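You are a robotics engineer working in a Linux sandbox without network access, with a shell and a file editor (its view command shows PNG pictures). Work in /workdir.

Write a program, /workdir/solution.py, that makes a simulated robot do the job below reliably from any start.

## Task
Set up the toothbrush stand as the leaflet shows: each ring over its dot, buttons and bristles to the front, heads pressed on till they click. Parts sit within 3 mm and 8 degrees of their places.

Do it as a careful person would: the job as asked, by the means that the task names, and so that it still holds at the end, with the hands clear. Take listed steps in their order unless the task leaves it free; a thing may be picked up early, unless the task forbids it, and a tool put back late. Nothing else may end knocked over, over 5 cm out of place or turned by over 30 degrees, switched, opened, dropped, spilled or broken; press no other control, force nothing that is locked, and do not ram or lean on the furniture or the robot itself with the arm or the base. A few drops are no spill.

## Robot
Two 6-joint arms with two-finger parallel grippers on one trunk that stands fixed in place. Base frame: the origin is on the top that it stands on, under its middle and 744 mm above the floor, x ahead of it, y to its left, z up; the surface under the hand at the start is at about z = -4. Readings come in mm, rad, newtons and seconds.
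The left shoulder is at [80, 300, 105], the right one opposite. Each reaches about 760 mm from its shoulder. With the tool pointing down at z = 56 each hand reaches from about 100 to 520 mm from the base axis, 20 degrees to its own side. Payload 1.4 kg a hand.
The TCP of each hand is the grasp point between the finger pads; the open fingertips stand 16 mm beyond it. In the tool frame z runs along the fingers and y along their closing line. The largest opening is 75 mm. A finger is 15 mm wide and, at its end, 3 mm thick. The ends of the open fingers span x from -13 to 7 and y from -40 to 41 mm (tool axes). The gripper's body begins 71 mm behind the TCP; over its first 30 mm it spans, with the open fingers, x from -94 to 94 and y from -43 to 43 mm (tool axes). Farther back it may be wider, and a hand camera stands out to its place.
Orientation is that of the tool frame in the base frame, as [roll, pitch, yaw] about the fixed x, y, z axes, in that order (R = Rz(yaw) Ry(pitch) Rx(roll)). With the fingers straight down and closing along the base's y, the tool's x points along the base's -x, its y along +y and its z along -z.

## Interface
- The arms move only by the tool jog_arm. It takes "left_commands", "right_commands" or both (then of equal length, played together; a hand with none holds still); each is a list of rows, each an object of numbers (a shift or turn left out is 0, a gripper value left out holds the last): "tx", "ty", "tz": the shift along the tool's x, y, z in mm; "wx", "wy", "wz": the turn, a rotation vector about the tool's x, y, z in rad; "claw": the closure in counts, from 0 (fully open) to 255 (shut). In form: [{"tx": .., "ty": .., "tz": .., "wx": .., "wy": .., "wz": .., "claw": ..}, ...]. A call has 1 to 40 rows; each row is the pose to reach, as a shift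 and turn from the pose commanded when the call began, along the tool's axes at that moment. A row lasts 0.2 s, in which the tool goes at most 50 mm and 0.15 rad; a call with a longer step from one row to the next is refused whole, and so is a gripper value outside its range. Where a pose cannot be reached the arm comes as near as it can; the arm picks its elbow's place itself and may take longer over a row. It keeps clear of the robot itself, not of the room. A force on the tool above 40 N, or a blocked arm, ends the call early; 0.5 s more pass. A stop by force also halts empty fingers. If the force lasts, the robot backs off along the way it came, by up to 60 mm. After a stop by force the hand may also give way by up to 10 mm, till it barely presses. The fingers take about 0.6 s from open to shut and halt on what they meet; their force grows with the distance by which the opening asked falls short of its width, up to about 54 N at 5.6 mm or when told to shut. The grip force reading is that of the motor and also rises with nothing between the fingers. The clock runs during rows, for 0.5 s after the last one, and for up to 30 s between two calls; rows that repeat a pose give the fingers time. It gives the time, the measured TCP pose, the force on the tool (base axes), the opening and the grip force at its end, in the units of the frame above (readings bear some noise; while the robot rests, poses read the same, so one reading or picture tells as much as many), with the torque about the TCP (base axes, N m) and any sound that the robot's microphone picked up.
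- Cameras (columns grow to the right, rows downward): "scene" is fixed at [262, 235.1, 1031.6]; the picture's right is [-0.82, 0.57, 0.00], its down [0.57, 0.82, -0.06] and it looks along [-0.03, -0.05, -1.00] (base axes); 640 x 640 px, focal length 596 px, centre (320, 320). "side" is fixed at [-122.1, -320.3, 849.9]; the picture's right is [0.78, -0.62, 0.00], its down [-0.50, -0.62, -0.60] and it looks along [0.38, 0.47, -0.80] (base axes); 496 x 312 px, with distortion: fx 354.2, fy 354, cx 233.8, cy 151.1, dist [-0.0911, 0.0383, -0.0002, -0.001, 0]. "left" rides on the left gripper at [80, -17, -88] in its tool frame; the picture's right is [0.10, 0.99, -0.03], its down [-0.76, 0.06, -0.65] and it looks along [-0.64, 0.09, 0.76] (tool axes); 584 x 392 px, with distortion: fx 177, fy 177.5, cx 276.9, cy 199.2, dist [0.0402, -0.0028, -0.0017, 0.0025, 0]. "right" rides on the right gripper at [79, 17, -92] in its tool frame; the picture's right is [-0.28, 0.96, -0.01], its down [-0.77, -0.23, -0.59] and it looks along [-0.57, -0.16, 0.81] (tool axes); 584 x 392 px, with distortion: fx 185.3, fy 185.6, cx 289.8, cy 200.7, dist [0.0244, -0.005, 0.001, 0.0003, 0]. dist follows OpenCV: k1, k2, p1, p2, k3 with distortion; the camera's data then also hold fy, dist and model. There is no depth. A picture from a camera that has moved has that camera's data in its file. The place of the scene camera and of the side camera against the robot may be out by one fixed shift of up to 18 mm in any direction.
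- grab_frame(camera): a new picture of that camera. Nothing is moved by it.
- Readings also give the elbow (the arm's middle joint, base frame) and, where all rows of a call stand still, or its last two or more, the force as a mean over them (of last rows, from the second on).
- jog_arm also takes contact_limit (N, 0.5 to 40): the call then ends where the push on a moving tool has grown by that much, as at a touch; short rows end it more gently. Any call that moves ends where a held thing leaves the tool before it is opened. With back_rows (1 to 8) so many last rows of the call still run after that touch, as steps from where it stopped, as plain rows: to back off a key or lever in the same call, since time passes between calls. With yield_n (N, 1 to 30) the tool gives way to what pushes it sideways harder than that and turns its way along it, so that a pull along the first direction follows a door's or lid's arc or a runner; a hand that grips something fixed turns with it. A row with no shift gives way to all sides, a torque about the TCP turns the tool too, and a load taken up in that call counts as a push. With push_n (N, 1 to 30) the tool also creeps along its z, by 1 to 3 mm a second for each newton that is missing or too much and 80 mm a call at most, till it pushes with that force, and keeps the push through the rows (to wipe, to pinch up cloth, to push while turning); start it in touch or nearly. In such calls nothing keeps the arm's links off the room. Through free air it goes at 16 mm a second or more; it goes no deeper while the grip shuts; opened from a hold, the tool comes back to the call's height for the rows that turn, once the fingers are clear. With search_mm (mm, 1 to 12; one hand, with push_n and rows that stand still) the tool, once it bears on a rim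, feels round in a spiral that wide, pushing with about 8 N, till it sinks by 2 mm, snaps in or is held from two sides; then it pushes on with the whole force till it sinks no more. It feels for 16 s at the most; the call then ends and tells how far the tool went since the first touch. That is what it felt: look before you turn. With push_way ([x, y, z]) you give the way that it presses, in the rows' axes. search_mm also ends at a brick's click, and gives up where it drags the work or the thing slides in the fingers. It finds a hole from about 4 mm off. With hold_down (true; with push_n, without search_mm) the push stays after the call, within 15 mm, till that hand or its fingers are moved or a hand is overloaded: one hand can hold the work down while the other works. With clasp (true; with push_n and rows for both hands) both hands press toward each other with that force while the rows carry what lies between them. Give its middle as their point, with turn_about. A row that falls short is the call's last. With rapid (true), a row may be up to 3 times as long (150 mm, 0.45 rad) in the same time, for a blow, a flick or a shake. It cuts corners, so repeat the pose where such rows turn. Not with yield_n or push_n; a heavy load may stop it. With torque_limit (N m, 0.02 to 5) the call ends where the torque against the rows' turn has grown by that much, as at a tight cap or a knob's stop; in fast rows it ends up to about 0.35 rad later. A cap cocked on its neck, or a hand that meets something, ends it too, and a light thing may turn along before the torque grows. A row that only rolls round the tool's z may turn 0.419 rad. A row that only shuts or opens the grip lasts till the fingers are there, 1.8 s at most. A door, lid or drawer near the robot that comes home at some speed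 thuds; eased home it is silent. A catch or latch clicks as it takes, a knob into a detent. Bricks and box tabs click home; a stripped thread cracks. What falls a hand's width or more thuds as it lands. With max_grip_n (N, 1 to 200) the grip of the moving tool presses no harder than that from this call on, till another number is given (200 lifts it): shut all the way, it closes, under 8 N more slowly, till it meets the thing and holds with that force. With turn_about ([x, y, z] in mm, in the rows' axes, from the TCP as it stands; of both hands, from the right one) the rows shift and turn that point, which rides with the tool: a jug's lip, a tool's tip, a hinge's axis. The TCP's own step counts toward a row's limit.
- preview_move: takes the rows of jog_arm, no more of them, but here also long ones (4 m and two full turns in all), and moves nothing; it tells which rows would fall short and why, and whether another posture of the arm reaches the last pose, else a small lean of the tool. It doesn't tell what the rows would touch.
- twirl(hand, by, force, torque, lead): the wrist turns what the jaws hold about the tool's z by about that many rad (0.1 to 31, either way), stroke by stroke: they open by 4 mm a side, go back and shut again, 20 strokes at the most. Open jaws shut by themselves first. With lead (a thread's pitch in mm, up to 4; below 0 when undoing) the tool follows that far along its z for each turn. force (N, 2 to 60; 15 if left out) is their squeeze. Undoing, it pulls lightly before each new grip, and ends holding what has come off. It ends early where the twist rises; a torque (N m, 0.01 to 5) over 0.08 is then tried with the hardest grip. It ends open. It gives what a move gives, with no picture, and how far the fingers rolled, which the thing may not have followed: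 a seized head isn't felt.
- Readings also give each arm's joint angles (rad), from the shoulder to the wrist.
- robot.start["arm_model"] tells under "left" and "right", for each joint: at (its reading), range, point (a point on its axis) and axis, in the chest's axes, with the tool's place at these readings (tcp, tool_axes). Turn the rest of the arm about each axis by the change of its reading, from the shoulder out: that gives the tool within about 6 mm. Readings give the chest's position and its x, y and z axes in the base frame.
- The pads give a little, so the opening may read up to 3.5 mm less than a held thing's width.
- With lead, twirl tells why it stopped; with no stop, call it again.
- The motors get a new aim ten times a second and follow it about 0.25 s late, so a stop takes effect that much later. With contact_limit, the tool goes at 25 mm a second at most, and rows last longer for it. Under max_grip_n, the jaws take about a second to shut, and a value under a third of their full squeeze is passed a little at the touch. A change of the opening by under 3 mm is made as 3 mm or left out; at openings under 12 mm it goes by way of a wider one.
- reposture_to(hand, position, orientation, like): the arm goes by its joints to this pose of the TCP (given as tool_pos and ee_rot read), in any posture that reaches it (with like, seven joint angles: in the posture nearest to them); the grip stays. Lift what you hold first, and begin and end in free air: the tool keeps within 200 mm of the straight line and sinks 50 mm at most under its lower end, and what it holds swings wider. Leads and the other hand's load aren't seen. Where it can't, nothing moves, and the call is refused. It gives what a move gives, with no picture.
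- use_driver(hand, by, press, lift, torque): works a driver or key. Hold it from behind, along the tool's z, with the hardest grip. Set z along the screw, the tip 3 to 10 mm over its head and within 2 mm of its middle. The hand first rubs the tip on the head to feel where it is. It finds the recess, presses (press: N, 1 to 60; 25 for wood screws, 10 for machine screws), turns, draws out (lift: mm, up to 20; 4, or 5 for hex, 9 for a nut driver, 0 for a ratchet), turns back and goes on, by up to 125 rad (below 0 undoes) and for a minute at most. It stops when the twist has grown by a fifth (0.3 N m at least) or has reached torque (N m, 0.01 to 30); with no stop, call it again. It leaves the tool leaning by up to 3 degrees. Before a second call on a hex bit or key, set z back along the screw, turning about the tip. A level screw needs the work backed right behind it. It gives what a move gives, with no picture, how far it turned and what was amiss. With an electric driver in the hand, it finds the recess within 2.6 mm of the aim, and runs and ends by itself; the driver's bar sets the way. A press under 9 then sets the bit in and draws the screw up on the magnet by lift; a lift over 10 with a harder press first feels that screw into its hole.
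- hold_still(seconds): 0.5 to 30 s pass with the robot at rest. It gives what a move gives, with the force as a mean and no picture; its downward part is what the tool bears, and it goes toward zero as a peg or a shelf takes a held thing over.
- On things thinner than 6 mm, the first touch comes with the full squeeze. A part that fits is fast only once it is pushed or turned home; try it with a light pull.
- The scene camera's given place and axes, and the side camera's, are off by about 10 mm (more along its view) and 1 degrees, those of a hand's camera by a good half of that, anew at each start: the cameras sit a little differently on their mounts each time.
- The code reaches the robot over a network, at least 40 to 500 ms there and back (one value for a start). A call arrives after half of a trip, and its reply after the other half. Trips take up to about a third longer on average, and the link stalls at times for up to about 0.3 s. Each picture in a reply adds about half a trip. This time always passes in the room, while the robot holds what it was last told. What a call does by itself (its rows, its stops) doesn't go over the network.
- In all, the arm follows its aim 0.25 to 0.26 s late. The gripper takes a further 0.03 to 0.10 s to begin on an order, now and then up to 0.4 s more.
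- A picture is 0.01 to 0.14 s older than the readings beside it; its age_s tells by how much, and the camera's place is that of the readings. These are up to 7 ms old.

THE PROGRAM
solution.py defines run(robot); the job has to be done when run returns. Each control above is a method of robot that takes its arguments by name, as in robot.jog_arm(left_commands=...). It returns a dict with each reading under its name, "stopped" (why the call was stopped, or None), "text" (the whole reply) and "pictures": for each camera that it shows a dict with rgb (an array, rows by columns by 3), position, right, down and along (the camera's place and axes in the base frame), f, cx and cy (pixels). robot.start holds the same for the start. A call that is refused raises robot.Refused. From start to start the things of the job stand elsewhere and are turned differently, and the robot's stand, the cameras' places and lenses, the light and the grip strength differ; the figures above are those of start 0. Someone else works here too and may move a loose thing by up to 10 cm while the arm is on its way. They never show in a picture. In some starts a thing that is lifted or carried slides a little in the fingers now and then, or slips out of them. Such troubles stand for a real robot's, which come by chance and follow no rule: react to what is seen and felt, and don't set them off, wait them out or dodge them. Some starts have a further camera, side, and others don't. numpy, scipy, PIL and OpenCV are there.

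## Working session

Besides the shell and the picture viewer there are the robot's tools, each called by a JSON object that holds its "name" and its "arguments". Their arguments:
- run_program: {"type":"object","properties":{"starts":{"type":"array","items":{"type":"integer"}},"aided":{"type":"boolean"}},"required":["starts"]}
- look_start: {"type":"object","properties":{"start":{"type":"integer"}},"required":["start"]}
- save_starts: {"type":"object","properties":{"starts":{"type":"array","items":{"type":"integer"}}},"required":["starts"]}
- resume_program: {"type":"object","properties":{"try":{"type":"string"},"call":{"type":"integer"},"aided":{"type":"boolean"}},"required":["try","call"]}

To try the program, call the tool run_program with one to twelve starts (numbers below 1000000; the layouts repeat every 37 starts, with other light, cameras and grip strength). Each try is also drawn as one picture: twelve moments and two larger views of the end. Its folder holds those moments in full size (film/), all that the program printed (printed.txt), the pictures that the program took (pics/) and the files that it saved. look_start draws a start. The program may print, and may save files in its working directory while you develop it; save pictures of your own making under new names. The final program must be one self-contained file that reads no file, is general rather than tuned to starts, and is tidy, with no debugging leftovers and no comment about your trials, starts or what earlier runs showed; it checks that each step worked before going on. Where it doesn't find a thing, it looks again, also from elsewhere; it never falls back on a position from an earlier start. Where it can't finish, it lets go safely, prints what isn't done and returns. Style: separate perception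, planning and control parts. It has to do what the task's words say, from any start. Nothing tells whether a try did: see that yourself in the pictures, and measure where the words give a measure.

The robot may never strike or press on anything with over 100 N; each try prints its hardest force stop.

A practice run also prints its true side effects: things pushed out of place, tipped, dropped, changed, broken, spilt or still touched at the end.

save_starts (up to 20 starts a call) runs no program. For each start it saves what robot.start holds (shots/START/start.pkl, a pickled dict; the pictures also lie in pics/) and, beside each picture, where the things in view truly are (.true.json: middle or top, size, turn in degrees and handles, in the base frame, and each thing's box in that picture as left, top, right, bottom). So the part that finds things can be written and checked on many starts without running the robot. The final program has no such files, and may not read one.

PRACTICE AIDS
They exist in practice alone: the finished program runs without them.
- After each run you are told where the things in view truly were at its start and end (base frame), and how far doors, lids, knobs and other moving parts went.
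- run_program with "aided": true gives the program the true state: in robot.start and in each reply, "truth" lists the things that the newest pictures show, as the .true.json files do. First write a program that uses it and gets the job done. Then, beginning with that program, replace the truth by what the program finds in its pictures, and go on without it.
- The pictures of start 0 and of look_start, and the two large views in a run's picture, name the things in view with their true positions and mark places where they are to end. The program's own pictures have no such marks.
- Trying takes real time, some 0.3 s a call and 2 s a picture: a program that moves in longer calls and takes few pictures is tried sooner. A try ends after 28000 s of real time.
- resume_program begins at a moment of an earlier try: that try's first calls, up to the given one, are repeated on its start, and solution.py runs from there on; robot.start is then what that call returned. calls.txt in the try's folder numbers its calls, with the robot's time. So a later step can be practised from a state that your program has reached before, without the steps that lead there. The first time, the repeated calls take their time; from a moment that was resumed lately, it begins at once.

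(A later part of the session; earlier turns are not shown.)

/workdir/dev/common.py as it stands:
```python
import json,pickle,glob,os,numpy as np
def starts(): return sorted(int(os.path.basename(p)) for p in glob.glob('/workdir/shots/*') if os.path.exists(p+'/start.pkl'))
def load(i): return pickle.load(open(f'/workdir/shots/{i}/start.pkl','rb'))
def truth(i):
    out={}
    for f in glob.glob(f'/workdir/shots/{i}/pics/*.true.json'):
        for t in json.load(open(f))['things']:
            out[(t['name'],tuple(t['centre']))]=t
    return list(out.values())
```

{"name": "run_program", "arguments": {"starts": [0], "aided": true}}

```text
start 0: the program ran to its end; ended at 4 s after 6 calls; force stops 0; side effects: none; picture: runs/003_start0/film.png
truly, at the start (base frame, mm): toothbrush handle middle [272.0, 417.0, 82.0], turned -67.0 degrees; pink ring middle [331.0, 289.0, 10.0], turned 130.0 degrees; brush cover middle [227.0, -256.0, 19.0], turned -1.0 degrees; toothbrush handle middle [347.0, 407.0, 82.0], turned 136.0 degrees; teal ring middle [409.0, 319.0, 10.0], turned 122.0 degrees; brush cover middle [120.0, 17.0, 10.0], turned 54.0 degrees; toothbrush handle middle [421.0, 398.0, 82.0], turned -140.0 degrees; yellow ring middle [255.0, 346.0, 10.0], turned 53.0 degrees; brush cover middle [430.0, -11.0, 19.0], turned -177.0 degrees; mint rinsing cup middle [422.0, 142.0, 44.0], turned -120.0 degrees; mint rinsing cup middle [438.0, -122.0, 44.0], turned -122.0 degrees; brush head middle [211.0, -206.0, 42.0], turned -93.0 degrees; brush head middle [265.0, -234.0, 42.0], turned -170.0 degrees; brush head middle [355.0, -205.0, 42.0], turned -164.0 degrees; blue pyjama shorts middle [254.0, -452.0, 29.0], its own corners (two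 of the hem, then the upper outer ends) [[238.0, -498.0, -3.0], [356.0, -507.0, -3.0], [383.0, -401.0, 1.0], [238.0, -356.0, -1.0]], the middle of its top edge [333.0, -440.0, -3.0], 19% lying open; toothbrush work board middle [446.0, 77.0, 8.0], turned -97.0 degrees
truly, at the end (base frame, mm): toothbrush handle middle [272.0, 417.0, 82.0], turned -67.0 degrees; pink ring middle [331.0, 289.0, 10.0], turned 130.0 degrees; brush cover middle [227.0, -256.0, 19.0], turned -1.0 degrees; toothbrush handle middle [347.0, 407.0, 82.0], turned 136.0 degrees; teal ring middle [409.0, 319.0, 10.0], turned 122.0 degrees; brush cover middle [120.0, 17.0, 10.0], turned 54.0 degrees; toothbrush handle middle [421.0, 398.0, 82.0], turned -140.0 degrees; yellow ring middle [255.0, 346.0, 10.0], turned 53.0 degrees; brush cover middle [430.0, -11.0, 19.0], turned -177.0 degrees; mint rinsing cup middle [422.0, 142.0, 44.0], turned -120.0 degrees; mint rinsing cup middle [438.0, -122.0, 44.0], turned -122.0 degrees; brush head middle [211.0, -206.0, 42.0], turned -93.0 degrees; brush head middle [265.0, -234.0, 42.0], turned -170.0 degrees; brush head middle [355.0, -205.0, 42.0], turned -164.0 degrees; blue pyjama shorts middle [254.0, -452.0, 29.0], its own corners (two of the hem, then the upper outer ends) [[238.0, -498.0, -3.0], [356.0, -507.0, -3.0], [383.0, -401.0, 1.0], [238.0, -356.0, -1.0]], the middle of its top edge [333.0, -440.0, -3.0], 19% lying open; toothbrush stand middle [277.0, 99.0, 25.0], turned -97.0 degrees
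78.0], 'yaw': -122.0, 'tilt': 0, 'foot_top_z': [5.0, 83.0]}, {'name': 'brush head', 'centre': [211.0, -206.0, 42.0], 'size': [16.0, 17.0, 74.0], 'yaw': -93.0, 'tilt': 0, 'foot_top_z': [5.0, 79.0]}, {'name': 'brush head', 'centre': [265.0, -234.0, 42.0], 'size': [16.0, 17.0, 74.0], 'yaw': -170.0, 'tilt': 0, 'foot_top_z': [5.0, 79.0]}, {'name': 'brush head', 'centre': [355.0, -205.0, 42.0], 'size': [16.0, 17.0, 74.0], 'yaw': -164.0, 'tilt': 0, 'foot_top_z': [5.0, 79.0]}, {'name': 'blue pyjama shorts', 'centre': [254.0, -452.0, 29.0], 'corners': [[137.0, -398.0, -2.0], [268.0, -581.0, -1.0], [389.0, -466.0, 4.0], [329.0, -337.0, 6.0]], 'top_z': 116.0, 'own_corners': [[238.0, -498.0, -3.0], [356.0, -507.0, -3.0], [383.0, -401.0, 1.0], [238.0, -356.0, -1.0]], 'lies_open': 0.19, 'neck': [333.0, -440.0, -3.0]}, {'name': 'toothbrush stand', 'centre': [277.0, 99.0, 25.0], 'size': [324.0, 100.0, 40.0], 'yaw': -97.0, 'tilt': 0, 'foot_top_z': [5.0, 45.0]}], 'pictures': {}}
t: 2.7
left_tool_pos: [397.1, 294.0, 151.9]
left_ee_rot: [-3.129, 0.002, -3.138]
left_wrist_force: [-1.3, 0.5, -0.2]
left_mean force: [-1.47, -0.19, -1.22]
left_ft_torque: [-0.02, -0.01, -0.03]
left_gripper_width: 75.1
left_gripper_force: 0.0
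left_joint angles: [0.01, 0.443, 0.0, 1.173, 1.524, 1.559, 0.014]
left_elbow: [193.2, 299.0, 343.0]
right_tool_pos: [398.1, -294.0, 121.4]
right_ee_rot: [3.133, -0.023, 3.14]
right_wrist_force: [1.1, 0.6, 0.3]
right_mean force: [0.38, -0.04, -0.19]
right_ft_torque: [0.02, -0.01, 0.0]
right_gripper_width: 75.1
right_gripper_force: 0.1
right_joint angles: [0.01, 0.454, 0.0, 1.283, 1.426, 1.56, 0.012]
right_elbow: [196.0, -298.1, 341.9]
chest position: [0.1, 0.0, 104.9]
chest axes: [[1.0, 0.0, 0.0], [0.0, 1.0, 0.0], [0.0, 0.0, 1.0]]
1.0875599384307861 t: 4.1
left_tool_pos: [397.0, 294.0, 152.0]
left_ee_rot: [-3.129, 0.0, -3.138]
left_wrist_force: [-1.0, 0.0, 0.1]
left_ft_torque: [0.02, -0.01, 0.01]
left_gripper_width: 75.1
left_gripper_force: 0.1
left_joint angles: [0.01, 0.443, 0.0, 1.173, 1.524, 1.559, 0.014]
left_elbow: [193.2, 299.0, 343.0]
right_tool_pos: [342.6, -295.1, 202.5]
right_ee_rot: [3.136, 0.581, -3.14]
right_wrist_force: [-0.5, -0.2, -0.1]
right_ft_torque: [-0.01, 0.02, 0.02]
right_gripper_width: 75.1
right_gripper_force: 0.1
right_joint angles: [0.017, -0.288, 0.0, 1.82, 1.028, 1.574, 0.014]
right_elbow: [4.9, -301.0, 358.0]
chest position: [0.1, 0.0, 104.9]
chest axes: [[1.0, -0.0001, 0.0], [0.0001, 1.0, 0.0], [0.0, 0.0, 1.0]]
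1.1394095420837402
```

```bash
cd /workdir; ls -R runs | head -40; cut -c1-600 runs/003_start0/printed.txt | head -8; cat runs/003_start0/calls.txt
```

```text
runs:
003_start0

runs/003_start0:
calls.txt
film
film.png
pics
printed.txt
solution.py

runs/003_start0/film:
00_0s.png
01_0s.png
02_0s.png
03_4s.png
04_4s.png
05_4s.png
06_4s.png
07_4s.png
08_4s.png
09_4s.png
10_4s.png
11_4s.png

runs/003_start0/pics:
000_left.json
000_left.png
000_right.json
000_right.png
000_scene.json
000_scene.png
000_side.json
000_side.png
002_left.json
002_left.png
006_scene.json
006_scene.png
/workdir/runs/003_start0 ['.link', 'solution.py', 'printed.txt', 'pics'] 3.13.15 (main, Aug  5 2026, 12:25:43) [GCC 15.3.0] 2
['Refused', 'start']
dict_keys(['stopped', 'text', 't', 'left_tool_pos', 'left_ee_rot', 'left_wrist_force', 'left_ft_torque', 'left_gripper_width', 'left_gripper_force', 'left_joint angles', 'left_elbow', 'right_tool_pos', 'right_ee_rot', 'right_wrist_force', 'right_ft_torque', 'right_gripper_width', 'right_gripper_force', 'right_joint angles', 'right_elbow', 'chest position', 'chest axes', 'truth', 'pictures', 'arm_model'])
0.9027025699615479 {'stopped': None, 'text': "t: 1.1\nleft_tool_pos: [400.3, 294.1, 151.4]\nleft_ee_rot: [-3.129, 0.014, -3.138]\nleft_wrist_force: [-1.6, 0.6, -1.3]\nleft_ft_torque: [-0.02, -0.03, 0.0]\nleft_gripper_width: 75.1\nleft_gripper_force: 0.0\nleft_joint angles: [0.01, 0.443, 0.0, 1.173, 1.511, 1.559, 0.014]\nleft_elbow: [193.2, 299.0, 343.0]\nright_tool_pos: [398.1, -294.0, 121.4]\nright_ee_rot: [3.133, -0.023, 3.14]\nright_wrist_force: [0.4, -0.6, 0.6]\nright_ft_torque: [0.01, -0.04, 0.01]\nright_gripper_width: 75.1\nright_gripper_force: 0.2\nright_joint angles: [0.01, 0.454, 0.0,
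0.8652083873748779 {'stopped': None, 'text': 'taken', 'taken': '', 'truth': [{'name': 'toothbrush handle', 'centre': [272.0, 417.0, 82.0], 'size': [27.0, 27.0, 154.0], 'yaw': -67.0, 'tilt': 0, 'foot_top_z': [5.0, 159.0]}, {'name': 'pink ring', 'centre': [331.0, 289.0, 10.0], 'size': [22.0, 21.0, 9.0], 'yaw': 130.0, 'tilt': 0, 'foot_top_z': [5.0, 14.0]}, {'name': 'brush cover', 'centre': [227.0, -256.0, 19.0], 'size': [24.0, 24.0, 28.0], 'yaw': -1.0, 'tilt': 0, 'foot_top_z': [5.0, 33.0]}, {'name': 'toothbrush handle', 'centre': [347.0, 407.0, 82.0], 'size': [27.0, 27.0, 154.0], 'yaw': 136.0, 't
0.27398037910461426 {'stopped': None, 'text': 'left hand would fall short: row 1, 2 (row 1: joint 4 at its end (1 is at the shoulder); short by 23.0 mm and 0.0 rad; no clear posture reaches the last pose from here; it does with the tool turned by [0.0, -0.524, 0.0] rad about the base axes)', 'left hand would fall short': 'row 1, 2 (row 1: joint 4 at its end (1 is at the shoulder); short by 23.0 mm and 0.0 rad; no clear posture reaches the last pose from here; it does with the tool turned by [0.0, -0.524, 0.0] rad about the base axes)', 'truth': [{'name': 'toothbrush handle', 'centre': [272.0, 
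t: 2.7
left_tool_pos: [397.1, 294.0, 151.9]
1 1.1 s jog_arm
2 1.2 s grab_frame
3 1.5 s preview_move
4 2.7 s hold_still
5 4.1 s reposture_to
6 4.3 s grab_frame
```

View /workdir/runs/003_start0/film.png

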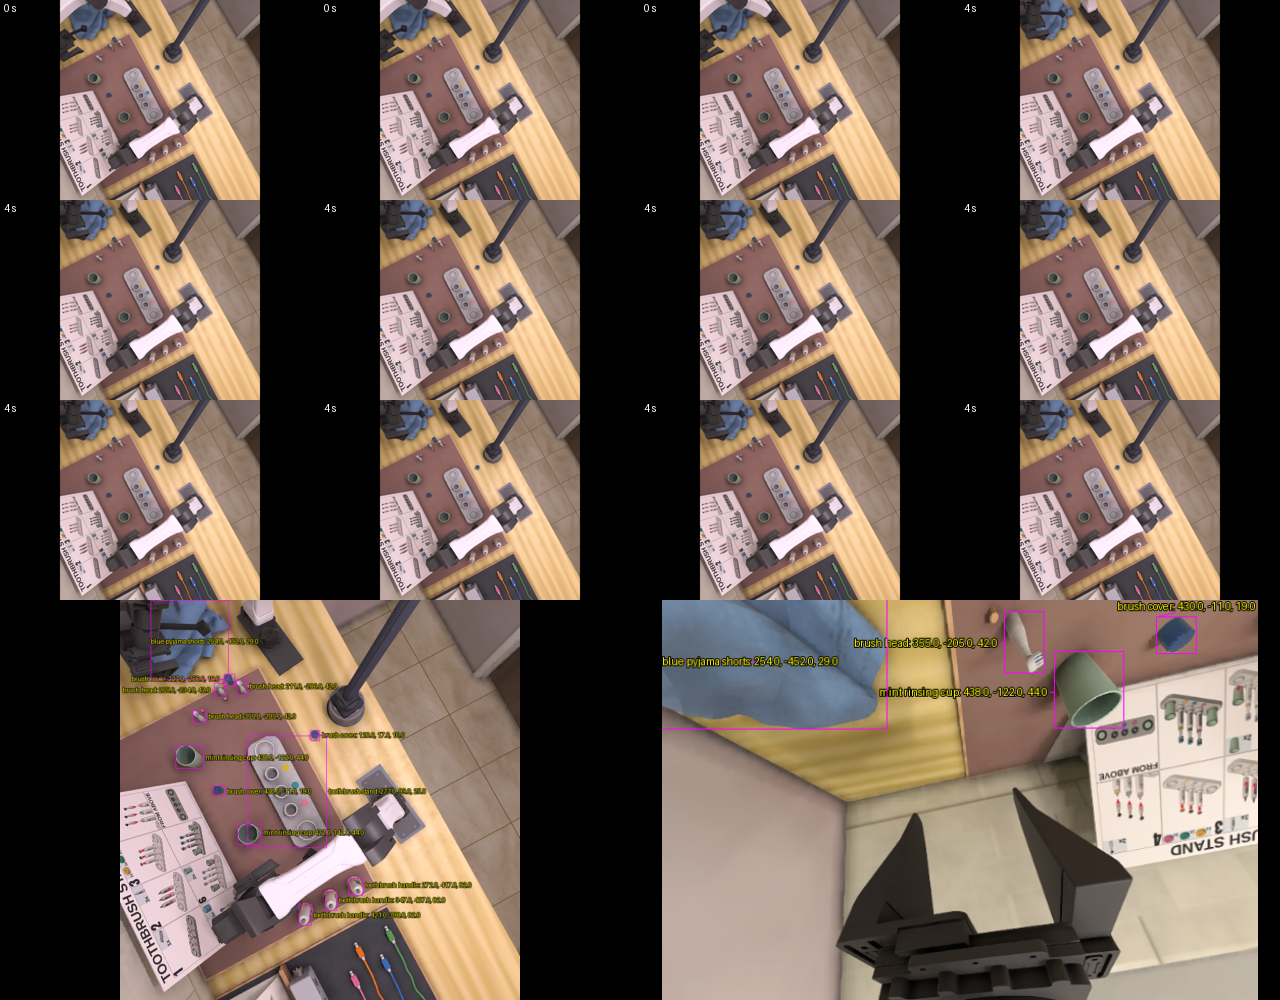

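```bash
cd /workdir; cat > dev/kin.py <<'E'
import numpy as np, pickle
from scipy.spatial.transform import Rotation as Rot
def rv(v): return Rot.from_rotvec(v).as_matrix()
def lg(R): return Rot.from_matrix(R).as_rotvec()
def rz(a): c,s=np.cos(a),np.sin(a); return np.array([[c,-s,0],[s,c,0],[0,0,1.]])
def ry(a): c,s=np.cos(a),np.sin(a); return np.array([[c,0,s],[0,1,0],[-s,0,c]])
def rx(a): c,s=np.cos(a),np.sin(a); return np.array([[1,0,0],[0,c,-s],[0,s,c]])
def pose(R,p): T=np.eye(4); T[:3,:3]=R; T[:3,3]=p; return T
def inv(T): return pose(T[:3,:3].T,-T[:3,:3].T@T[:3,3])
def read_pose(r,h): return pose(Rot.from_euler('xyz',r[h+'_ee_rot']).as_matrix(),r[h+'_tool_pos'])
def tool_rot(az,pitch,roll=0.):
    "az: heading of tool's -x; pitch: outward lean from straight down"
    return rz(az)@ry(np.pi-pitch)@rz(roll)
class Kin:
    """own joints: yaw(+z), q2,q3,q4, side, roll"""
    def __init__(s,start,h):
        m=start['arm_model'][h]; P=np.array(m['point'])+start['chest position']; at=m['at']
        R=np.array(m['tool_axes']).T; tcp=np.array(m['tcp'])+start['chest position']
        s.base=np.array([P[0,0],P[0,1],P[1,2]])
        s.off=np.linalg.norm((P[1]-P[0])[:2]); s.l1=np.linalg.norm(P[3]-P[1]); f=P[4]-P[3]; s.l2=np.linalg.norm(f)
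        s.bend=at[1]+at[3]-np.arctan2(np.hypot(f[0],f[1]),f[2])
        a5=np.array(m['axis'][5]); w=P[5]+a5*((P[6]-P[5])@a5)
        s.l3=np.linalg.norm(w-P[4]); s.tip=R.T@(tcp-w)
        s.sg=np.sign(m['axis'][0][2]); rg=np.array(m['range'])
        s.lim=np.array([sorted(rg[0]*s.sg),rg[1],rg[3],rg[4],rg[5]-np.pi/2,rg[6]])
    def frames(s,q):
        R0=rz(q[0]); sh=s.base+R0[:,0]*s.off
        el=sh+(R0@ry(q[1]))[:,2]*s.l1
        wr=el+(R0@ry(q[1]+q[2]-s.bend))[:,2]*s.l2
        R4=R0@ry(q[1]+q[2]+q[3]); w=wr+R4[:,2]*s.l3
        R=R4@rx(q[4])@rz(q[5])
        return np.array([s.base,sh,el,wr,w,w]),np.array([[0,0,1.],R0[:,1],R0[:,1],R0[:,1],R4[:,0],R[:,2]]),pose(R,w+R@s.tip)
    def fk(s,q): return s.frames(q)[2]
    def ik(s,T):
        R=T[:3,:3]; w=T[:3,3]-R@s.tip-s.base
        q0=np.arctan2(w[1],w[0]); M=rz(-q0)@R; z=M[:,2]
        q4=-np.arcsin(np.clip(z[1],-1,1)); p=np.arctan2(z[0],z[2])%(2*np.pi)
        N=(ry(p)@rx(q4)).T@M; q5=np.arctan2(N[1,0],N[0,0])
        u=np.hypot(w[0],w[1])-s.off-s.l3*np.sin(p); v=w[2]-s.l3*np.cos(p)
        c=(u*u+v*v-s.l1**2-s.l2**2)/(2*s.l1*s.l2)
        if abs(c)>1: return None
        e=np.arccos(c); q1=np.arctan2(u,v)-np.arctan2(s.l2*np.sin(e),s.l1+s.l2*c)
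        return np.array([q0,q1,e+s.bend,p-q1-e-s.bend,q4,q5])
    def ok(s,q,m=0.03): return q is not None and (q>s.lim[:,0]+m).all() and (q<s.lim[:,1]-m).all()
class Arm:
    def __init__(s,robot,h,log):
        s.r=robot;s.h=h;s.k=Kin(robot.start,h);s.last=robot.start;s.cmd=read_pose(s.last,h);s.log=log
    def T(s): return read_pose(s.last,s.h)
    def q(s): return s.k.ik(s.T())
    def note(s,r,kind):
        s.last=r; s.log.append(dict(kind=kind,h=s.h,cmd=s.cmd.copy(),**{k:v for k,v in r.items() if k not in('pictures','text')}))
        if r['stopped']: print('STOP',r['stopped'])
        return r
    def repost(s,T):
        r=s.r.reposture_to(hand=s.h,position=T[:3,3].tolist(),orientation=Rot.from_matrix(T[:3,:3]).as_euler('xyz').tolist()); s.cmd=T.copy(); return s.note(r,'repost')
    def rows(s,Ts,claw=None,**kw):
        for i in range(0,len(Ts),40):
            rows=[]
            for T in Ts[i:i+40]:
                D=inv(s.cmd)@T; d=dict(zip(['tx','ty','tz','wx','wy','wz'],map(float,[*D[:3,3],*lg(D[:3,:3])])))
                if claw is not None: d['claw']=claw
                rows.append(d)
            r=s.r.jog_arm(**{s.h+'_commands':rows},**kw); s.cmd=T.copy(); s.note(r,'jog')
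        return r
    def goq(s,q,hold=0,step=35,**kw):
        q0=s.k.ik(s.cmd); n=1
        while True:
            Ts=[s.k.fk(q0+(q-q0)*t) for t in np.linspace(0,1,n+1)]
            if all(np.linalg.norm((inv(a)@b)[:3,3])<step and np.linalg.norm(lg((inv(a)@b)[:3,:3]))<0.13 for a,b in zip(Ts,Ts[1:])): break
            n+=1
        return s.rows(Ts[1:]+[Ts[-1]]*hold,**kw)
    def go(s,T,**kw):
        q=s.k.ik(T)
        if not s.k.ok(q): print('unreachable',T[:3,3],q); return None
        return s.goq(q,**kw)
    def still(s,t=0.5): return s.note(s.r.hold_still(seconds=t),'still')
    def pic(s,cam=None):
        r=s.r.grab_frame(camera=cam or s.h); p=r['pictures'][cam or s.h]
        s.log.append(dict(kind='pic',h=s.h,cam=cam or s.h,pic=p,truth=r.get('truth'),state={k:v for k,v in s.last.items() if k not in('pictures','text','truth')},cmd=s.cmd.copy())); return p
E
cd dev; python -c "
from common import *; from kin import *
np.set_printoptions(precision=4,suppress=True)
for i in [0,5,6]:
  s=load(i)
  for h in ['left','right']:
    k=Kin(s,h); print(k.base,k.off,k.l1,k.l2,k.bend,k.l3,k.tip); print('  ',k.ik(read_pose(s,h)),s[h+'_joint angles'])
"
cd ..; cat > solution.py <<'E'
import sys, pickle, time
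sys.path.insert(0,'/workdir/dev')
from kin import *
np.set_printoptions(precision=1,suppress=True,linewidth=150)
def run(robot):
    log=[]; A=Arm(robot,'right',log)
    T=pose(tool_rot(0.3,0.7),[350,-230,260]); A.repost(T); q0=A.k.ik(T)
    def show(tag): print(tag,A.last['t'],'cmd',(A.k.ik(A.cmd)-q0)*1000,'is',(A.q()-q0)*1000,A.last['right_wrist_force'])
    show('repost')
    for i in range(3): A.still(1); show('still')
    for d in [5,10,15,20,25,30,32,34,30,20,10,5,0,-5,-10,-12,-14,-100,-98,-80,-70,100,0]:
        A.goq(q0+d/1000); show('go'); A.still(0.5); show('  s')
    A.still(5); show('  s5')
    for c in [100,150,200,220,255,200,0]:
        r=A.rows([A.cmd],claw=c); print(c,r['t'],r['right_gripper_width'],r['right_gripper_force'])
E
```

```text
[ 60.1 300.  104.9] 20.000999975001243 264.06139437638365 252.21387749289295 0.24019295766617121 74.02355386064286 [ 44.077    0.0456 166.259 ]
   [-0.0118  0.4403  1.3312  1.3819  0.0108 -0.0133] [0.01, 0.442, 0.0, 1.33, 1.382, 1.559, 0.014]
[  60.1 -300.   104.9] 20.000999975001243 264.05041185349444 252.2863650695376 0.24003148045714795 73.95200328648352 [ 44.0343  -0.0206 166.3802]
   [ 0.0112  0.4546  1.2827  1.4271 -0.0089  0.0128] [0.01, 0.454, 0.0, 1.283, 1.426, 1.562, 0.012]
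[ 59.8 300.  105.2] 19.99449924354195 263.9891475042109 252.24387009400246 0.24044780624046425 74.06932723552384 [ 44.0055   0.0815 166.24  ]
   [ 1.0903  0.3515  1.4301  1.3289 -0.0112  1.0728] [-1.091, 0.351, 0.0, 1.429, 1.33, 1.581, -1.073]
[  59.8 -300.   105.2] 20.00099997500125 264.00566281805396 252.29799840664614 0.240122961701561 74.00918482713429 [ 43.9585   0.0181 166.2959]
   [ 0.0089  0.4528  1.2857  1.425  -0.0129  0.0125] [0.009, 0.454, 0.0, 1.283, 1.428, 1.559, 0.012]
[ 60.  300.  105.1] 20.00099997500125 264.07144866493996 252.19518234891007 0.24018862700200527 74.057643416691 [ 43.973    0.0256 166.2841]
   [-0.0102  0.4393  1.334   1.3821  0.0108 -0.0138] [0.01, 0.44, 0.0, 1.333, 1.382, 1.56, 0.014]
[  60.  -300.   105.1] 20.006249023742566 264.04495829309064 252.1804512645657 0.24029552693504908 74.06389990726368 [ 43.9768  -0.0799 166.2745]
   [-0.6225  0.1146  1.7195  1.3129  0.0081 -0.6069] [-0.621, 0.115, 0.0, 1.719, 1.314, 1.58, -0.607]
```

{"name": "run_program", "arguments": {"starts": [0]}}

```text
start 0: the program ran to its end; ended at 70 s after 58 calls; force stops 0; side effects: none; picture: runs/004_start0/film.png
truly, at the start (base frame, mm): toothbrush handle middle [272.0, 417.0, 82.0], turned -67.0 degrees; pink ring middle [331.0, 289.0, 10.0], turned 130.0 degrees; brush cover middle [227.0, -256.0, 19.0], turned -1.0 degrees; toothbrush handle middle [347.0, 407.0, 82.0], turned 136.0 degrees; teal ring middle [409.0, 319.0, 10.0], turned 122.0 degrees; brush cover middle [120.0, 17.0, 10.0], turned 54.0 degrees; toothbrush handle middle [421.0, 398.0, 82.0], turned -140.0 degrees; yellow ring middle [255.0, 346.0, 10.0], turned 53.0 degrees; brush cover middle [430.0, -11.0, 19.0], turned -177.0 degrees; mint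 rinsing cup middle [422.0, 142.0, 44.0], turned -120.0 degrees; mint rinsing cup middle [438.0, -122.0, 44.0], turned -122.0 degrees; brush head middle [211.0, -206.0, 42.0], turned -93.0 degrees; brush head middle [265.0, -234.0, 42.0], turned -170.0 degrees; brush head middle [355.0, -205.0, 42.0], turned -164.0 degrees; blue pyjama shorts middle [254.0, -452.0, 29.0], its own corners (two of the hem, then the upper outer ends) [[238.0, -498.0, -3.0], [356.0, -507.0, -3.0], [383.0, -401.0, 1.0], [238.0, -356.0, -1.0]], the middle of its top edge [333.0, -440.0, -3.0], 19% lying open; toothbrush work board middle [446.0, 77.0, 8.0], turned -97.0 degrees
truly, at the end (base frame, mm): toothbrush handle middle [272.0, 417.0, 82.0], turned -67.0 degrees; pink ring middle [331.0, 289.0, 10.0], turned 130.0 degrees; brush cover middle [227.0, -256.0, 19.0], turned -1.0 degrees; toothbrush handle middle [347.0, 407.0, 82.0], turned 136.0 degrees; teal ring middle [409.0, 319.0, 10.0], turned 122.0 degrees; brush cover middle [120.0, 17.0, 10.0], turned 54.0 degrees; toothbrush handle middle [421.0, 398.0, 82.0], turned -140.0 degrees; yellow ring middle [255.0, 346.0, 10.0], turned 53.0 degrees; brush cover middle [430.0, -11.0, 19.0], turned -177.0 degrees; mint rinsing cup middle [422.0, 142.0, 44.0], turned -120.0 degrees; mint rinsing cup middle [438.0, -122.0, 44.0], turned -122.0 degrees; brush head middle [211.0, -206.0, 42.0], turned -93.0 degrees; brush head middle [265.0, -234.0, 42.0], turned -170.0 degrees; brush head middle [355.0, -205.0, 42.0], turned -164.0 degrees; toothbrush work board middle [446.0, 77.0, 8.0], turned -97.0 degrees; toothbrush stand middle [277.0, 99.0, 25.0], turned -97.0 degrees
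 5. 5. 5. 5. 5.] is [13.4 20.2 19.3 16.9 12.6 13.7] [0.1, 0.7, 0.2]
  s 31.7 cmd [5. 5. 5. 5. 5. 5.] is [11.4 19.6 17.2 16.7 10.7 11.5] [-0.8, 0.6, 0.6]
go 32.6 cmd [0. 0. 0. 0. 0. 0.] is [ 4.2  9.4 18.2 12.2  5.5  6.3] [0.3, 1.0, -0.4]
  s 33.8 cmd [0. 0. 0. 0. 0. 0.] is [ 5.4  8.7 18.4 10.7  5.5  6.5] [0.3, -0.2, -0.7]
go 34.7 cmd [-5. -5. -5. -5. -5. -5.] is [ 3.9  9.9  6.7 11.3  2.7  4.2] [-0.3, 0.8, -0.1]
  s 35.9 cmd [-5. -5. -5. -5. -5. -5.] is [ 3.8 10.5  5.4 12.   2.7  4.1] [-0.2, 0.3, -0.3]
go 36.9 cmd [-10. -10. -10. -10. -10. -10.] is [-6.4  4.6  6.3  7.5 -4.1 -1.8] [-0.5, 1.2, -0.4]
  s 38.1 cmd [-10. -10. -10. -10. -10. -10.] is [-8.   5.2  3.7  7.6 -6.4 -4.4] [-0.6, -0.3, -2.1]
go 39.0 cmd [-12. -12. -12. -12. -12. -12.] is [-7.4  4.1 -0.8  8.2 -6.7 -5.2] [0.8, 0.5, -0.5]
  s 40.1 cmd [-12. -12. -12. -12. -12. -12.] is [-6.9  3.9 -1.6  9.1 -5.6 -6.4] [-0.4, 0.7, -0.9]
go 41.0 cmd [-14. -14. -14. -14. -14. -14.] is [-7.3 -0.6  0.8  5.2 -5.7 -5.6] [-0.7, 0.8, -1.4]
  s 42.2 cmd [-14. -14. -14. -14. -14. -14.] is [-7.3 -0.6  0.8  5.2 -5.7 -5.6] [0.2, 0.1, -1.1]
go 43.5 cmd [-100. -100. -100. -100. -100. -100.] is [-86.  -89.1 -99.6 -72.  -78.8 -83.1] [0.3, 1.3, -1.3]
  s 44.7 cmd [-100. -100. -100. -100. -100. -100.] is [ -87.6  -88.7 -102.2  -71.4  -85.6  -89.3] [-0.1, 0.2, -0.4]
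go 45.6 cmd [-98. -98. -98. -98. -98. -98.] is [-86.2 -89.5 -99.2 -78.9 -83.9 -88.5] [0.4, 0.3, 0.2]
  s 46.8 cmd [-98. -98. -98. -98. -98. -98.] is [-86.  -89.4 -99.4 -81.  -83.  -87.9] [0.3, 0.7, 0.4]
go 47.7 cmd [-80. -80. -80. -80. -80. -80.] is [-81.1 -85.  -98.6 -79.  -82.  -86.7] [0.2, 0.6, 0.7]
  s 48.9 cmd [-80. -80. -80. -80. -80. -80.] is [-81.1 -84.3 -97.8 -78.4 -82.7 -87.2] [0.4, 0.0, 0.1]
go 49.8 cmd [-70. -70. -70. -70. -70. -70.] is [-75.  -76.1 -85.8 -79.5 -75.4 -79.5] [0.2, -0.6, 0.1]
  s 51.0 cmd [-70. -70. -70. -70. -70. -70.] is [-75.9 -75.4 -83.7 -81.1 -76.2 -79.7] [-0.1, -2.0, 0.3]
go 52.7 cmd [100. 100. 100. 100. 100. 100.] is [94.2 93.6 86.8 85.5 85.1 84.9] [0.5, -0.2, 1.0]
  s 53.9 cmd [100. 100. 100. 100. 100. 100.] is [94.7 94.4 87.4 89.6 95.3 94.5] [-0.7, -0.3, 0.1]
go 55.2 cmd [0. 0. 0. 0. 0. 0.] is [ 6.   9.6 13.5 14.  18.4 16.5] [0.2, -0.3, -1.5]
  s 56.3 cmd [0. 0. 0. 0. 0. 0.] is [ 4.9  9.3 13.3 11.9  8.9  8.7] [0.3, 0.9, -0.9]
  s5 62.0 cmd [0. 0. 0. 0. 0. 0.] is [ 4.9  9.6 13.1 11.8  8.8  8.6] [-1.0, 0.4, -1.1]
100 63.1 45.9 0.1
150 64.2 30.9 0.1
200 65.1 16.0 0.0
220 66.0 9.9 0.1
255 67.1 0.0 41.2
200 68.2 16.0 0.2
0 69.5 74.5 0.0
```

```bash
cd /workdir; cat $(ls -d runs/* | tail -1)/printed.txt | head -34
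```

```text
repost 1.3 cmd [0. 0. 0. 0. 0. 0.] is [ -4.6  -7.3 -22.5  34.3   8.   15.7] [0.9, 0.0, 0.7]
still 3.0 cmd [0. 0. 0. 0. 0. 0.] is [-2.9 -2.7 -9.2 13.4 10.4  8. ] [1.1, 0.6, 1.2]
still 4.7 cmd [0. 0. 0. 0. 0. 0.] is [-2.9 -2.7 -9.2 13.4 10.4  8. ] [0.5, 0.0, 0.6]
still 6.4 cmd [0. 0. 0. 0. 0. 0.] is [-2.9 -2.7 -9.2 13.4 10.4  8. ] [0.7, 0.2, 0.3]
go 7.3 cmd [5. 5. 5. 5. 5. 5.] is [-1.1 -1.2 -7.6 14.1 10.8  9.2] [0.1, -0.9, -0.3]
  s 8.4 cmd [5. 5. 5. 5. 5. 5.] is [ 0.1 -2.2 -5.9 12.5  9.9  9.4] [0.4, 0.1, 1.4]
go 9.3 cmd [10. 10. 10. 10. 10. 10.] is [ 2.8  1.3  1.7 13.6  7.6  7.8] [-0.1, -0.4, 0.6]
  s 10.5 cmd [10. 10. 10. 10. 10. 10.] is [ 2.8  1.1  2.3 13.2  7.6  7.8] [0.8, -1.5, 0.6]
go 11.4 cmd [15. 15. 15. 15. 15. 15.] is [ 7.7  3.4  6.3 14.8  9.2  9. ] [0.1, -0.3, 1.1]
  s 12.6 cmd [15. 15. 15. 15. 15. 15.] is [ 8.2  7.   6.7 13.8 10.2  8.4] [0.1, -0.3, 0.3]
go 13.5 cmd [20. 20. 20. 20. 20. 20.] is [15.  10.8  8.  14.7 11.5  8. ] [-0.4, -1.3, -0.5]
  s 14.7 cmd [20. 20. 20. 20. 20. 20.] is [16.  10.9  7.9 14.4 14.   8.8] [0.6, -0.8, 1.2]
go 15.7 cmd [25. 25. 25. 25. 25. 25.] is [17.1 13.8 17.1 14.5 15.1 15.5] [0.4, -0.6, -0.2]
  s 16.9 cmd [25. 25. 25. 25. 25. 25.] is [20.  17.4 18.6 14.  20.3 17.6] [-0.2, -0.8, -0.6]
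go 17.8 cmd [30. 30. 30. 30. 30. 30.] is [20.3 18.6 21.  15.4 21.5 20.1] [0.2, 0.1, 0.2]
  s 18.9 cmd [30. 30. 30. 30. 30. 30.] is [20.4 18.1 23.1 13.8 21.2 22.6] [0.6, -0.1, 0.4]
go 19.9 cmd [32. 32. 32. 32. 32. 32.] is [25.  28.6 21.5 20.9 22.7 23.4] [-0.5, -0.1, -0.3]
  s 21.0 cmd [32. 32. 32. 32. 32. 32.] is [25.1 28.1 22.3 20.6 22.8 23.4] [-0.1, -0.1, 0.5]
go 21.9 cmd [34. 34. 34. 34. 34. 34.] is [26.2 28.  22.8 20.  26.8 26. ] [-0.4, -0.7, 1.6]
  s 23.1 cmd [34. 34. 34. 34. 34. 34.] is [26.1 26.8 24.1 18.8 27.7 25.9] [-0.1, -0.7, 0.3]
go 24.0 cmd [30. 30. 30. 30. 30. 30.] is [24.5 27.1 23.5 19.3 24.6 24.6] [0.5, 0.3, -0.6]
  s 25.2 cmd [30. 30. 30. 30. 30. 30.] is [24.5 27.1 23.5 19.3 24.6 24.6] [0.9, 0.0, 0.2]
go 26.2 cmd [20. 20. 20. 20. 20. 20.] is [20.2 26.  23.9 19.  25.  25.2] [0.7, 0.6, 0.5]
  s 27.4 cmd [20. 20. 20. 20. 20. 20.] is [20.1 26.1 23.8 19.  23.7 23.5] [0.3, 0.5, -0.1]
go 28.3 cmd [10. 10. 10. 10. 10. 10.] is [20.5 21.3 23.5 18.9 26.2 21.6] [0.0, 0.2, 0.1]
  s 29.4 cmd [10. 10. 10. 10. 10. 10.] is [17.6 21.5 22.9 19.7 19.3 17.6] [0.2, 0.5, -0.6]
go 30.5 cmd [5. 5. 5. 5. 5. 5.] is [13.4 20.2 19.3 16.9 12.6 13.7] [0.1, 0.7, 0.2]
  s 31.7 cmd [5. 5. 5. 5. 5. 5.] is [11.4 19.6 17.2 16.7 10.7 11.5] [-0.8, 0.6, 0.6]
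go 32.6 cmd [0. 0. 0. 0. 0. 0.] is [ 4.2  9.4 18.2 12.2  5.5  6.3] [0.3, 1.0, -0.4]
  s 33.8 cmd [0. 0. 0. 0. 0. 0.] is [ 5.4  8.7 18.4 10.7  5.5  6.5] [0.3, -0.2, -0.7]
go 34.7 cmd [-5. -5. -5. -5. -5. -5.] is [ 3.9  9.9  6.7 11.3  2.7  4.2] [-0.3, 0.8, -0.1]
  s 35.9 cmd [-5. -5. -5. -5. -5. -5.] is [ 3.8 10.5  5.4 12.   2.7  4.1] [-0.2, 0.3, -0.3]
go 36.9 cmd [-10. -10. -10. -10. -10. -10.] is [-6.4  4.6  6.3  7.5 -4.1 -1.8] [-0.5, 1.2, -0.4]
  s 38.1 cmd [-10. -10. -10. -10. -10. -10.] is [-8.   5.2  3.7  7.6 -6.4 -4.4] [-0.6, -0.3, -2.1]
```

```bash
cd /workdir; cat > solution.py <<'E'
import sys, pickle, time
sys.path.insert(0,'/workdir/dev')
from kin import *
np.set_printoptions(precision=1,suppress=True,linewidth=150)
def run(robot):
    log=[]; L=Arm(robot,'left',log); R=Arm(robot,'right',log)
    tr=robot.start['truth']; get=lambda n:[np.array(t['centre']) for t in tr if t['name'].endswith(n)]
    H=get('handle'); H.sort(key=lambda p:p[0]); f=(H[2]-H[0]); f/=np.linalg.norm(f); l=np.array([-f[1],f[0],0]); sc=np.linalg.norm(H[2]-H[0])/150
    S=H[0]+(f*44-l*315)*sc; S[2]-=77*sc
    print('stand',S)
    def at(A,p,pitch,daz=0,roll=0,pic=True):
        p=np.array(p,float); az=np.arctan2(*(p-A.k.base)[1::-1])+daz
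        T=pose(tool_rot(az,pitch,roll),p)
        if not A.k.ok(A.k.ik(T)): return False
        A.go(T,hold=2); 
        if pic: A.still(); A.pic()
        return True
    rng=np.random.default_rng(0)
    at(L,[380,280,170],0.3,pic=False); at(L,[360,280,240],0.6); at(R,[380,-290,220],0.5)
    for A,c in((L,[0,60,0]),(R,[0,-60,0])):
        n=0
        while n<30:
            p=S+c+[rng.uniform(0,130),rng.uniform(-130,130),rng.uniform(150,300)]
            if A is L and p[1]>200: p[2]=max(p[2],230)
            n+=at(A,p,rng.uniform(0,1.0),rng.uniform(-0.8,0.8),rng.uniform(-0.5,0.5))
        at(A,S+[0,0,200],0.4)
        at(A,S+[0,0,110],0.0);at(A,S+[0,0,75],0.0);at(A,S+[0,0,75],0.5);at(A,S+[0,0,75],0.9);at(A,S+[0,0,200],0.4,pic=False)
        at(A,[300,A.k.base[1],250],0.6)
    for h in H:
        at(L,h+[0,0,150],0.6);at(L,h+[0,0,100],0.5);at(L,h+[0,0,70],0.8);at(L,h+[0,0,150],0.8,pic=False)
    at(L,[300,300,250],0.6)
    for h in get('head'):
        at(R,h+[0,0,120],0.3);at(R,h+[0,0,70],0.0);at(R,h+[0,0,50],0.6);at(R,h+[0,0,120],0.3,pic=False)
    at(R,[300,-250,250],0.6)
    # look at each other's gripper
    at(R,[300,-100,250],0.9,0.5,pic=False)
    for pitch,daz in[(0.6,0),(0.6,0.8),(1.4,0.5)]:
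        at(L,[350,90,240],pitch,daz); R.pic()
    at(L,[200,550,250],0.6,pic=False);at(R,[200,-550,250],0.6,pic=False);L.pic('scene');L.pic('side')
    pickle.dump(log,open('log.pkl','wb'))
E
```

```text
(no output)
```

{"name": "run_program", "arguments": {"starts": [0,2], "aided": true}}

```text
start 0: the program ran to its end; ended at 393 s after 302 calls; force stops 0; side effects: none; picture: runs/005_start0/film.png
truly, at the start (base frame, mm): toothbrush handle middle [272.0, 417.0, 82.0], turned -67.0 degrees; pink ring middle [331.0, 289.0, 10.0], turned 130.0 degrees; brush cover middle [227.0, -256.0, 19.0], turned -1.0 degrees; toothbrush handle middle [347.0, 407.0, 82.0], turned 136.0 degrees; teal ring middle [409.0, 319.0, 10.0], turned 122.0 degrees; brush cover middle [120.0, 17.0, 10.0], turned 54.0 degrees; toothbrush handle middle [421.0, 398.0, 82.0], turned -140.0 degrees; yellow ring middle [255.0, 346.0, 10.0], turned 53.0 degrees; brush cover middle [430.0, -11.0, 19.0], turned -177.0 degrees; mint rinsing cup middle [422.0, 142.0, 44.0], turned -120.0 degrees; mint rinsing cup middle [438.0, -122.0, 44.0], turned -122.0 degrees; brush head middle [211.0, -206.0, 42.0], turned -93.0 degrees; brush head middle [265.0, -234.0, 42.0], turned -170.0 degrees; brush head middle [355.0, -205.0, 42.0], turned -164.0 degrees; blue pyjama shorts middle [254.0, -452.0, 29.0], its own corners (two of the hem, then the upper outer ends) [[238.0, -498.0, -3.0], [356.0, -507.0, -3.0], [383.0, -401.0, 1.0], [238.0, -356.0, -1.0]], the middle of its top edge [333.0, -440.0, -3.0], 19% lying open; toothbrush work board middle [446.0, 77.0, 8.0], turned -97.0 degrees
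truly, at the end (base frame, mm): toothbrush handle middle [272.0, 417.0, 82.0], turned -67.0 degrees; pink ring middle [331.0, 289.0, 10.0], turned 130.0 degrees; brush cover middle [227.0, -256.0, 19.0], turned -1.0 degrees; toothbrush handle middle [347.0, 407.0, 82.0], turned 136.0 degrees; teal ring middle [409.0, 319.0, 10.0], turned 122.0 degrees; brush cover middle [120.0, 17.0, 10.0], turned 54.0 degrees; toothbrush handle middle [421.0, 398.0, 82.0], turned -140.0 degrees; yellow ring middle [255.0, 346.0, 10.0], turned 53.0 degrees; brush cover middle [430.0, -11.0, 19.0], turned -177.0 degrees; mint rinsing cup middle [422.0, 142.0, 44.0], turned -120.0 degrees; mint rinsing cup middle [438.0, -122.0, 44.0], turned -122.0 degrees; brush head middle [211.0, -206.0, 42.0], turned -93.0 degrees; brush head middle [265.0, -234.0, 42.0], turned -170.0 degrees; brush head middle [355.0, -205.0, 42.0], turned -164.0 degrees; green coupling middle [273.0, 581.0, 13.0], turned -107.0 degrees; blue pyjama shorts middle [254.0, -452.0, 29.0], its own corners (two of the hem, then the upper outer ends) [[238.0, -498.0, -3.0], [356.0, -507.0, -3.0], [383.0, -401.0, 1.0], [238.0, -356.0, -1.0]], the middle of its top edge [333.0, -440.0, -3.0], 19% lying open
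stand [275.8  98.5   4.9]

start 2: the program ran to its end; ended at 483 s after 302 calls; force stops 0; side effects: none; picture: runs/005_start2/film.png
truly, at the start (base frame, mm): toothbrush handle middle [315.0, 372.0, 73.0], turned -168.0 degrees; pink ring middle [341.0, 267.0, 4.0], turned -19.0 degrees; brush cover middle [138.0, -93.0, 5.0], turned -30.0 degrees; toothbrush handle middle [386.0, 359.0, 73.0], turned -128.0 degrees; teal ring middle [290.0, 309.0, 4.0], turned 9.0 degrees; brush cover middle [328.0, -155.0, 13.0], turned -136.0 degrees; toothbrush handle middle [456.0, 346.0, 73.0], turned 137.0 degrees; yellow ring middle [456.0, 255.0, 4.0], turned 163.0 degrees; brush cover middle [369.0, -123.0, 13.0], turned 20.0 degrees; mint rinsing cup middle [498.0, 136.0, 37.0], turned -112.0 degrees; mint rinsing cup middle [431.0, -50.0, 37.0], turned 59.0 degrees; brush head middle [210.0, -201.0, 35.0], turned -146.0 degrees; brush head middle [286.0, -207.0, 35.0], turned -127.0 degrees; brush head middle [354.0, -256.0, 35.0], turned -107.0 degrees; blue pyjama shorts middle [245.0, -479.0, 24.0], its own corners (two of the hem, then the upper outer ends) [[226.0, -524.0, -8.0], [344.0, -540.0, -7.0], [377.0, -435.0, -4.0], [234.0, -383.0, -6.0]], the middle of its top edge [324.0, -472.0, -7.0], 19% lying open; toothbrush stand middle [304.0, 68.0, 19.0], turned -100.0 degrees
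truly, at the end (base frame, mm): toothbrush handle middle [315.0, 372.0, 73.0], turned -168.0 degrees; pink ring middle [341.0, 267.0, 4.0], turned -19.0 degrees; brush cover middle [138.0, -93.0, 5.0], turned -30.0 degrees; toothbrush handle middle [386.0, 359.0, 73.0], turned -128.0 degrees; teal ring middle [290.0, 309.0, 4.0], turned 9.0 degrees; brush cover middle [328.0, -155.0, 13.0], turned -136.0 degrees; toothbrush handle middle [456.0, 346.0, 73.0], turned 137.0 degrees; yellow ring middle [456.0, 255.0, 4.0], turned 163.0 degrees; brush cover middle [369.0, -123.0, 13.0], turned 20.0 degrees; mint rinsing cup middle [498.0, 136.0, 37.0], turned -112.0 degrees; mint rinsing cup middle [431.0, -50.0, 37.0], turned 59.0 degrees; brush head middle [210.0, -201.0, 35.0], turned -146.0 degrees; brush head middle [286.0, -207.0, 35.0], turned -127.0 degrees; brush head middle [354.0, -256.0, 35.0], turned -107.0 degrees; blue pyjama shorts middle [245.0, -479.0, 24.0], its own corners (two of the hem, then the upper outer ends) [[226.0, -524.0, -8.0], [344.0, -540.0, -7.0], [377.0, -435.0, -4.0], [234.0, -383.0, -6.0]], the middle of its top edge [324.0, -472.0, -7.0], 19% lying open; green coupling middle [317.0, 551.0, 8.0], turned -110.0 degrees
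stand [301.8  68.3  -0.6]
```

```bash
cd /workdir; cat >> dev/common.py <<'E'
import cv2
from PIL import Image
def montage(ims,cols,path,scale=1,labels=None):
    ims=[np.ascontiguousarray(i) for i in ims]
    if scale!=1: ims=[cv2.resize(i,None,fx=scale,fy=scale,interpolation=cv2.INTER_CUBIC if scale>1 else cv2.INTER_AREA) for i in ims]
    h=max(i.shape[0] for i in ims); w=max(i.shape[1] for i in ims); rows=-(-len(ims)//cols)
    W=np.zeros((rows*h,cols*w,3),np.uint8)
    for k,i in enumerate(ims):
        W[(k//cols)*h:(k//cols)*h+i.shape[0],(k%cols)*w:(k%cols)*w+i.shape[1]]=i
        if labels is not None: cv2.putText(W,str(labels[k]),((k%cols)*w+3,(k//cols)*h+14),0,0.5,(0,255,0),1)
    Image.fromarray(W).save('/workdir/pics/'+path)
def runpics(run): return [e for e in pickle.load(open(f'/workdir/runs/{run}/log.pkl','rb')) if e['kind']=='pic']
E
cd dev; python -c "
from common import *
P=runpics('005_start2'); print(len(P))
ks=[31,32,33,34,69,70,75,76,77,79,80,83]
montage([P[k]['pic']['rgb'] for k in ks],3,'a.png',labels=ks)
ks=[85,86,87,89,90,92,93,96,98,100,101,102]
montage([P[k]['pic']['rgb'][:392,:584] for k in ks],3,'b.png',labels=ks)
"
```

```text
100Traceback (most recent call last):
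  File "<string>", line 7, in <module>
    montage([P[k]['pic']['rgb'][:392,:584] for k in ks],3,'b.png',labels=ks)
             ~^^^
IndexError: list index out of range
```

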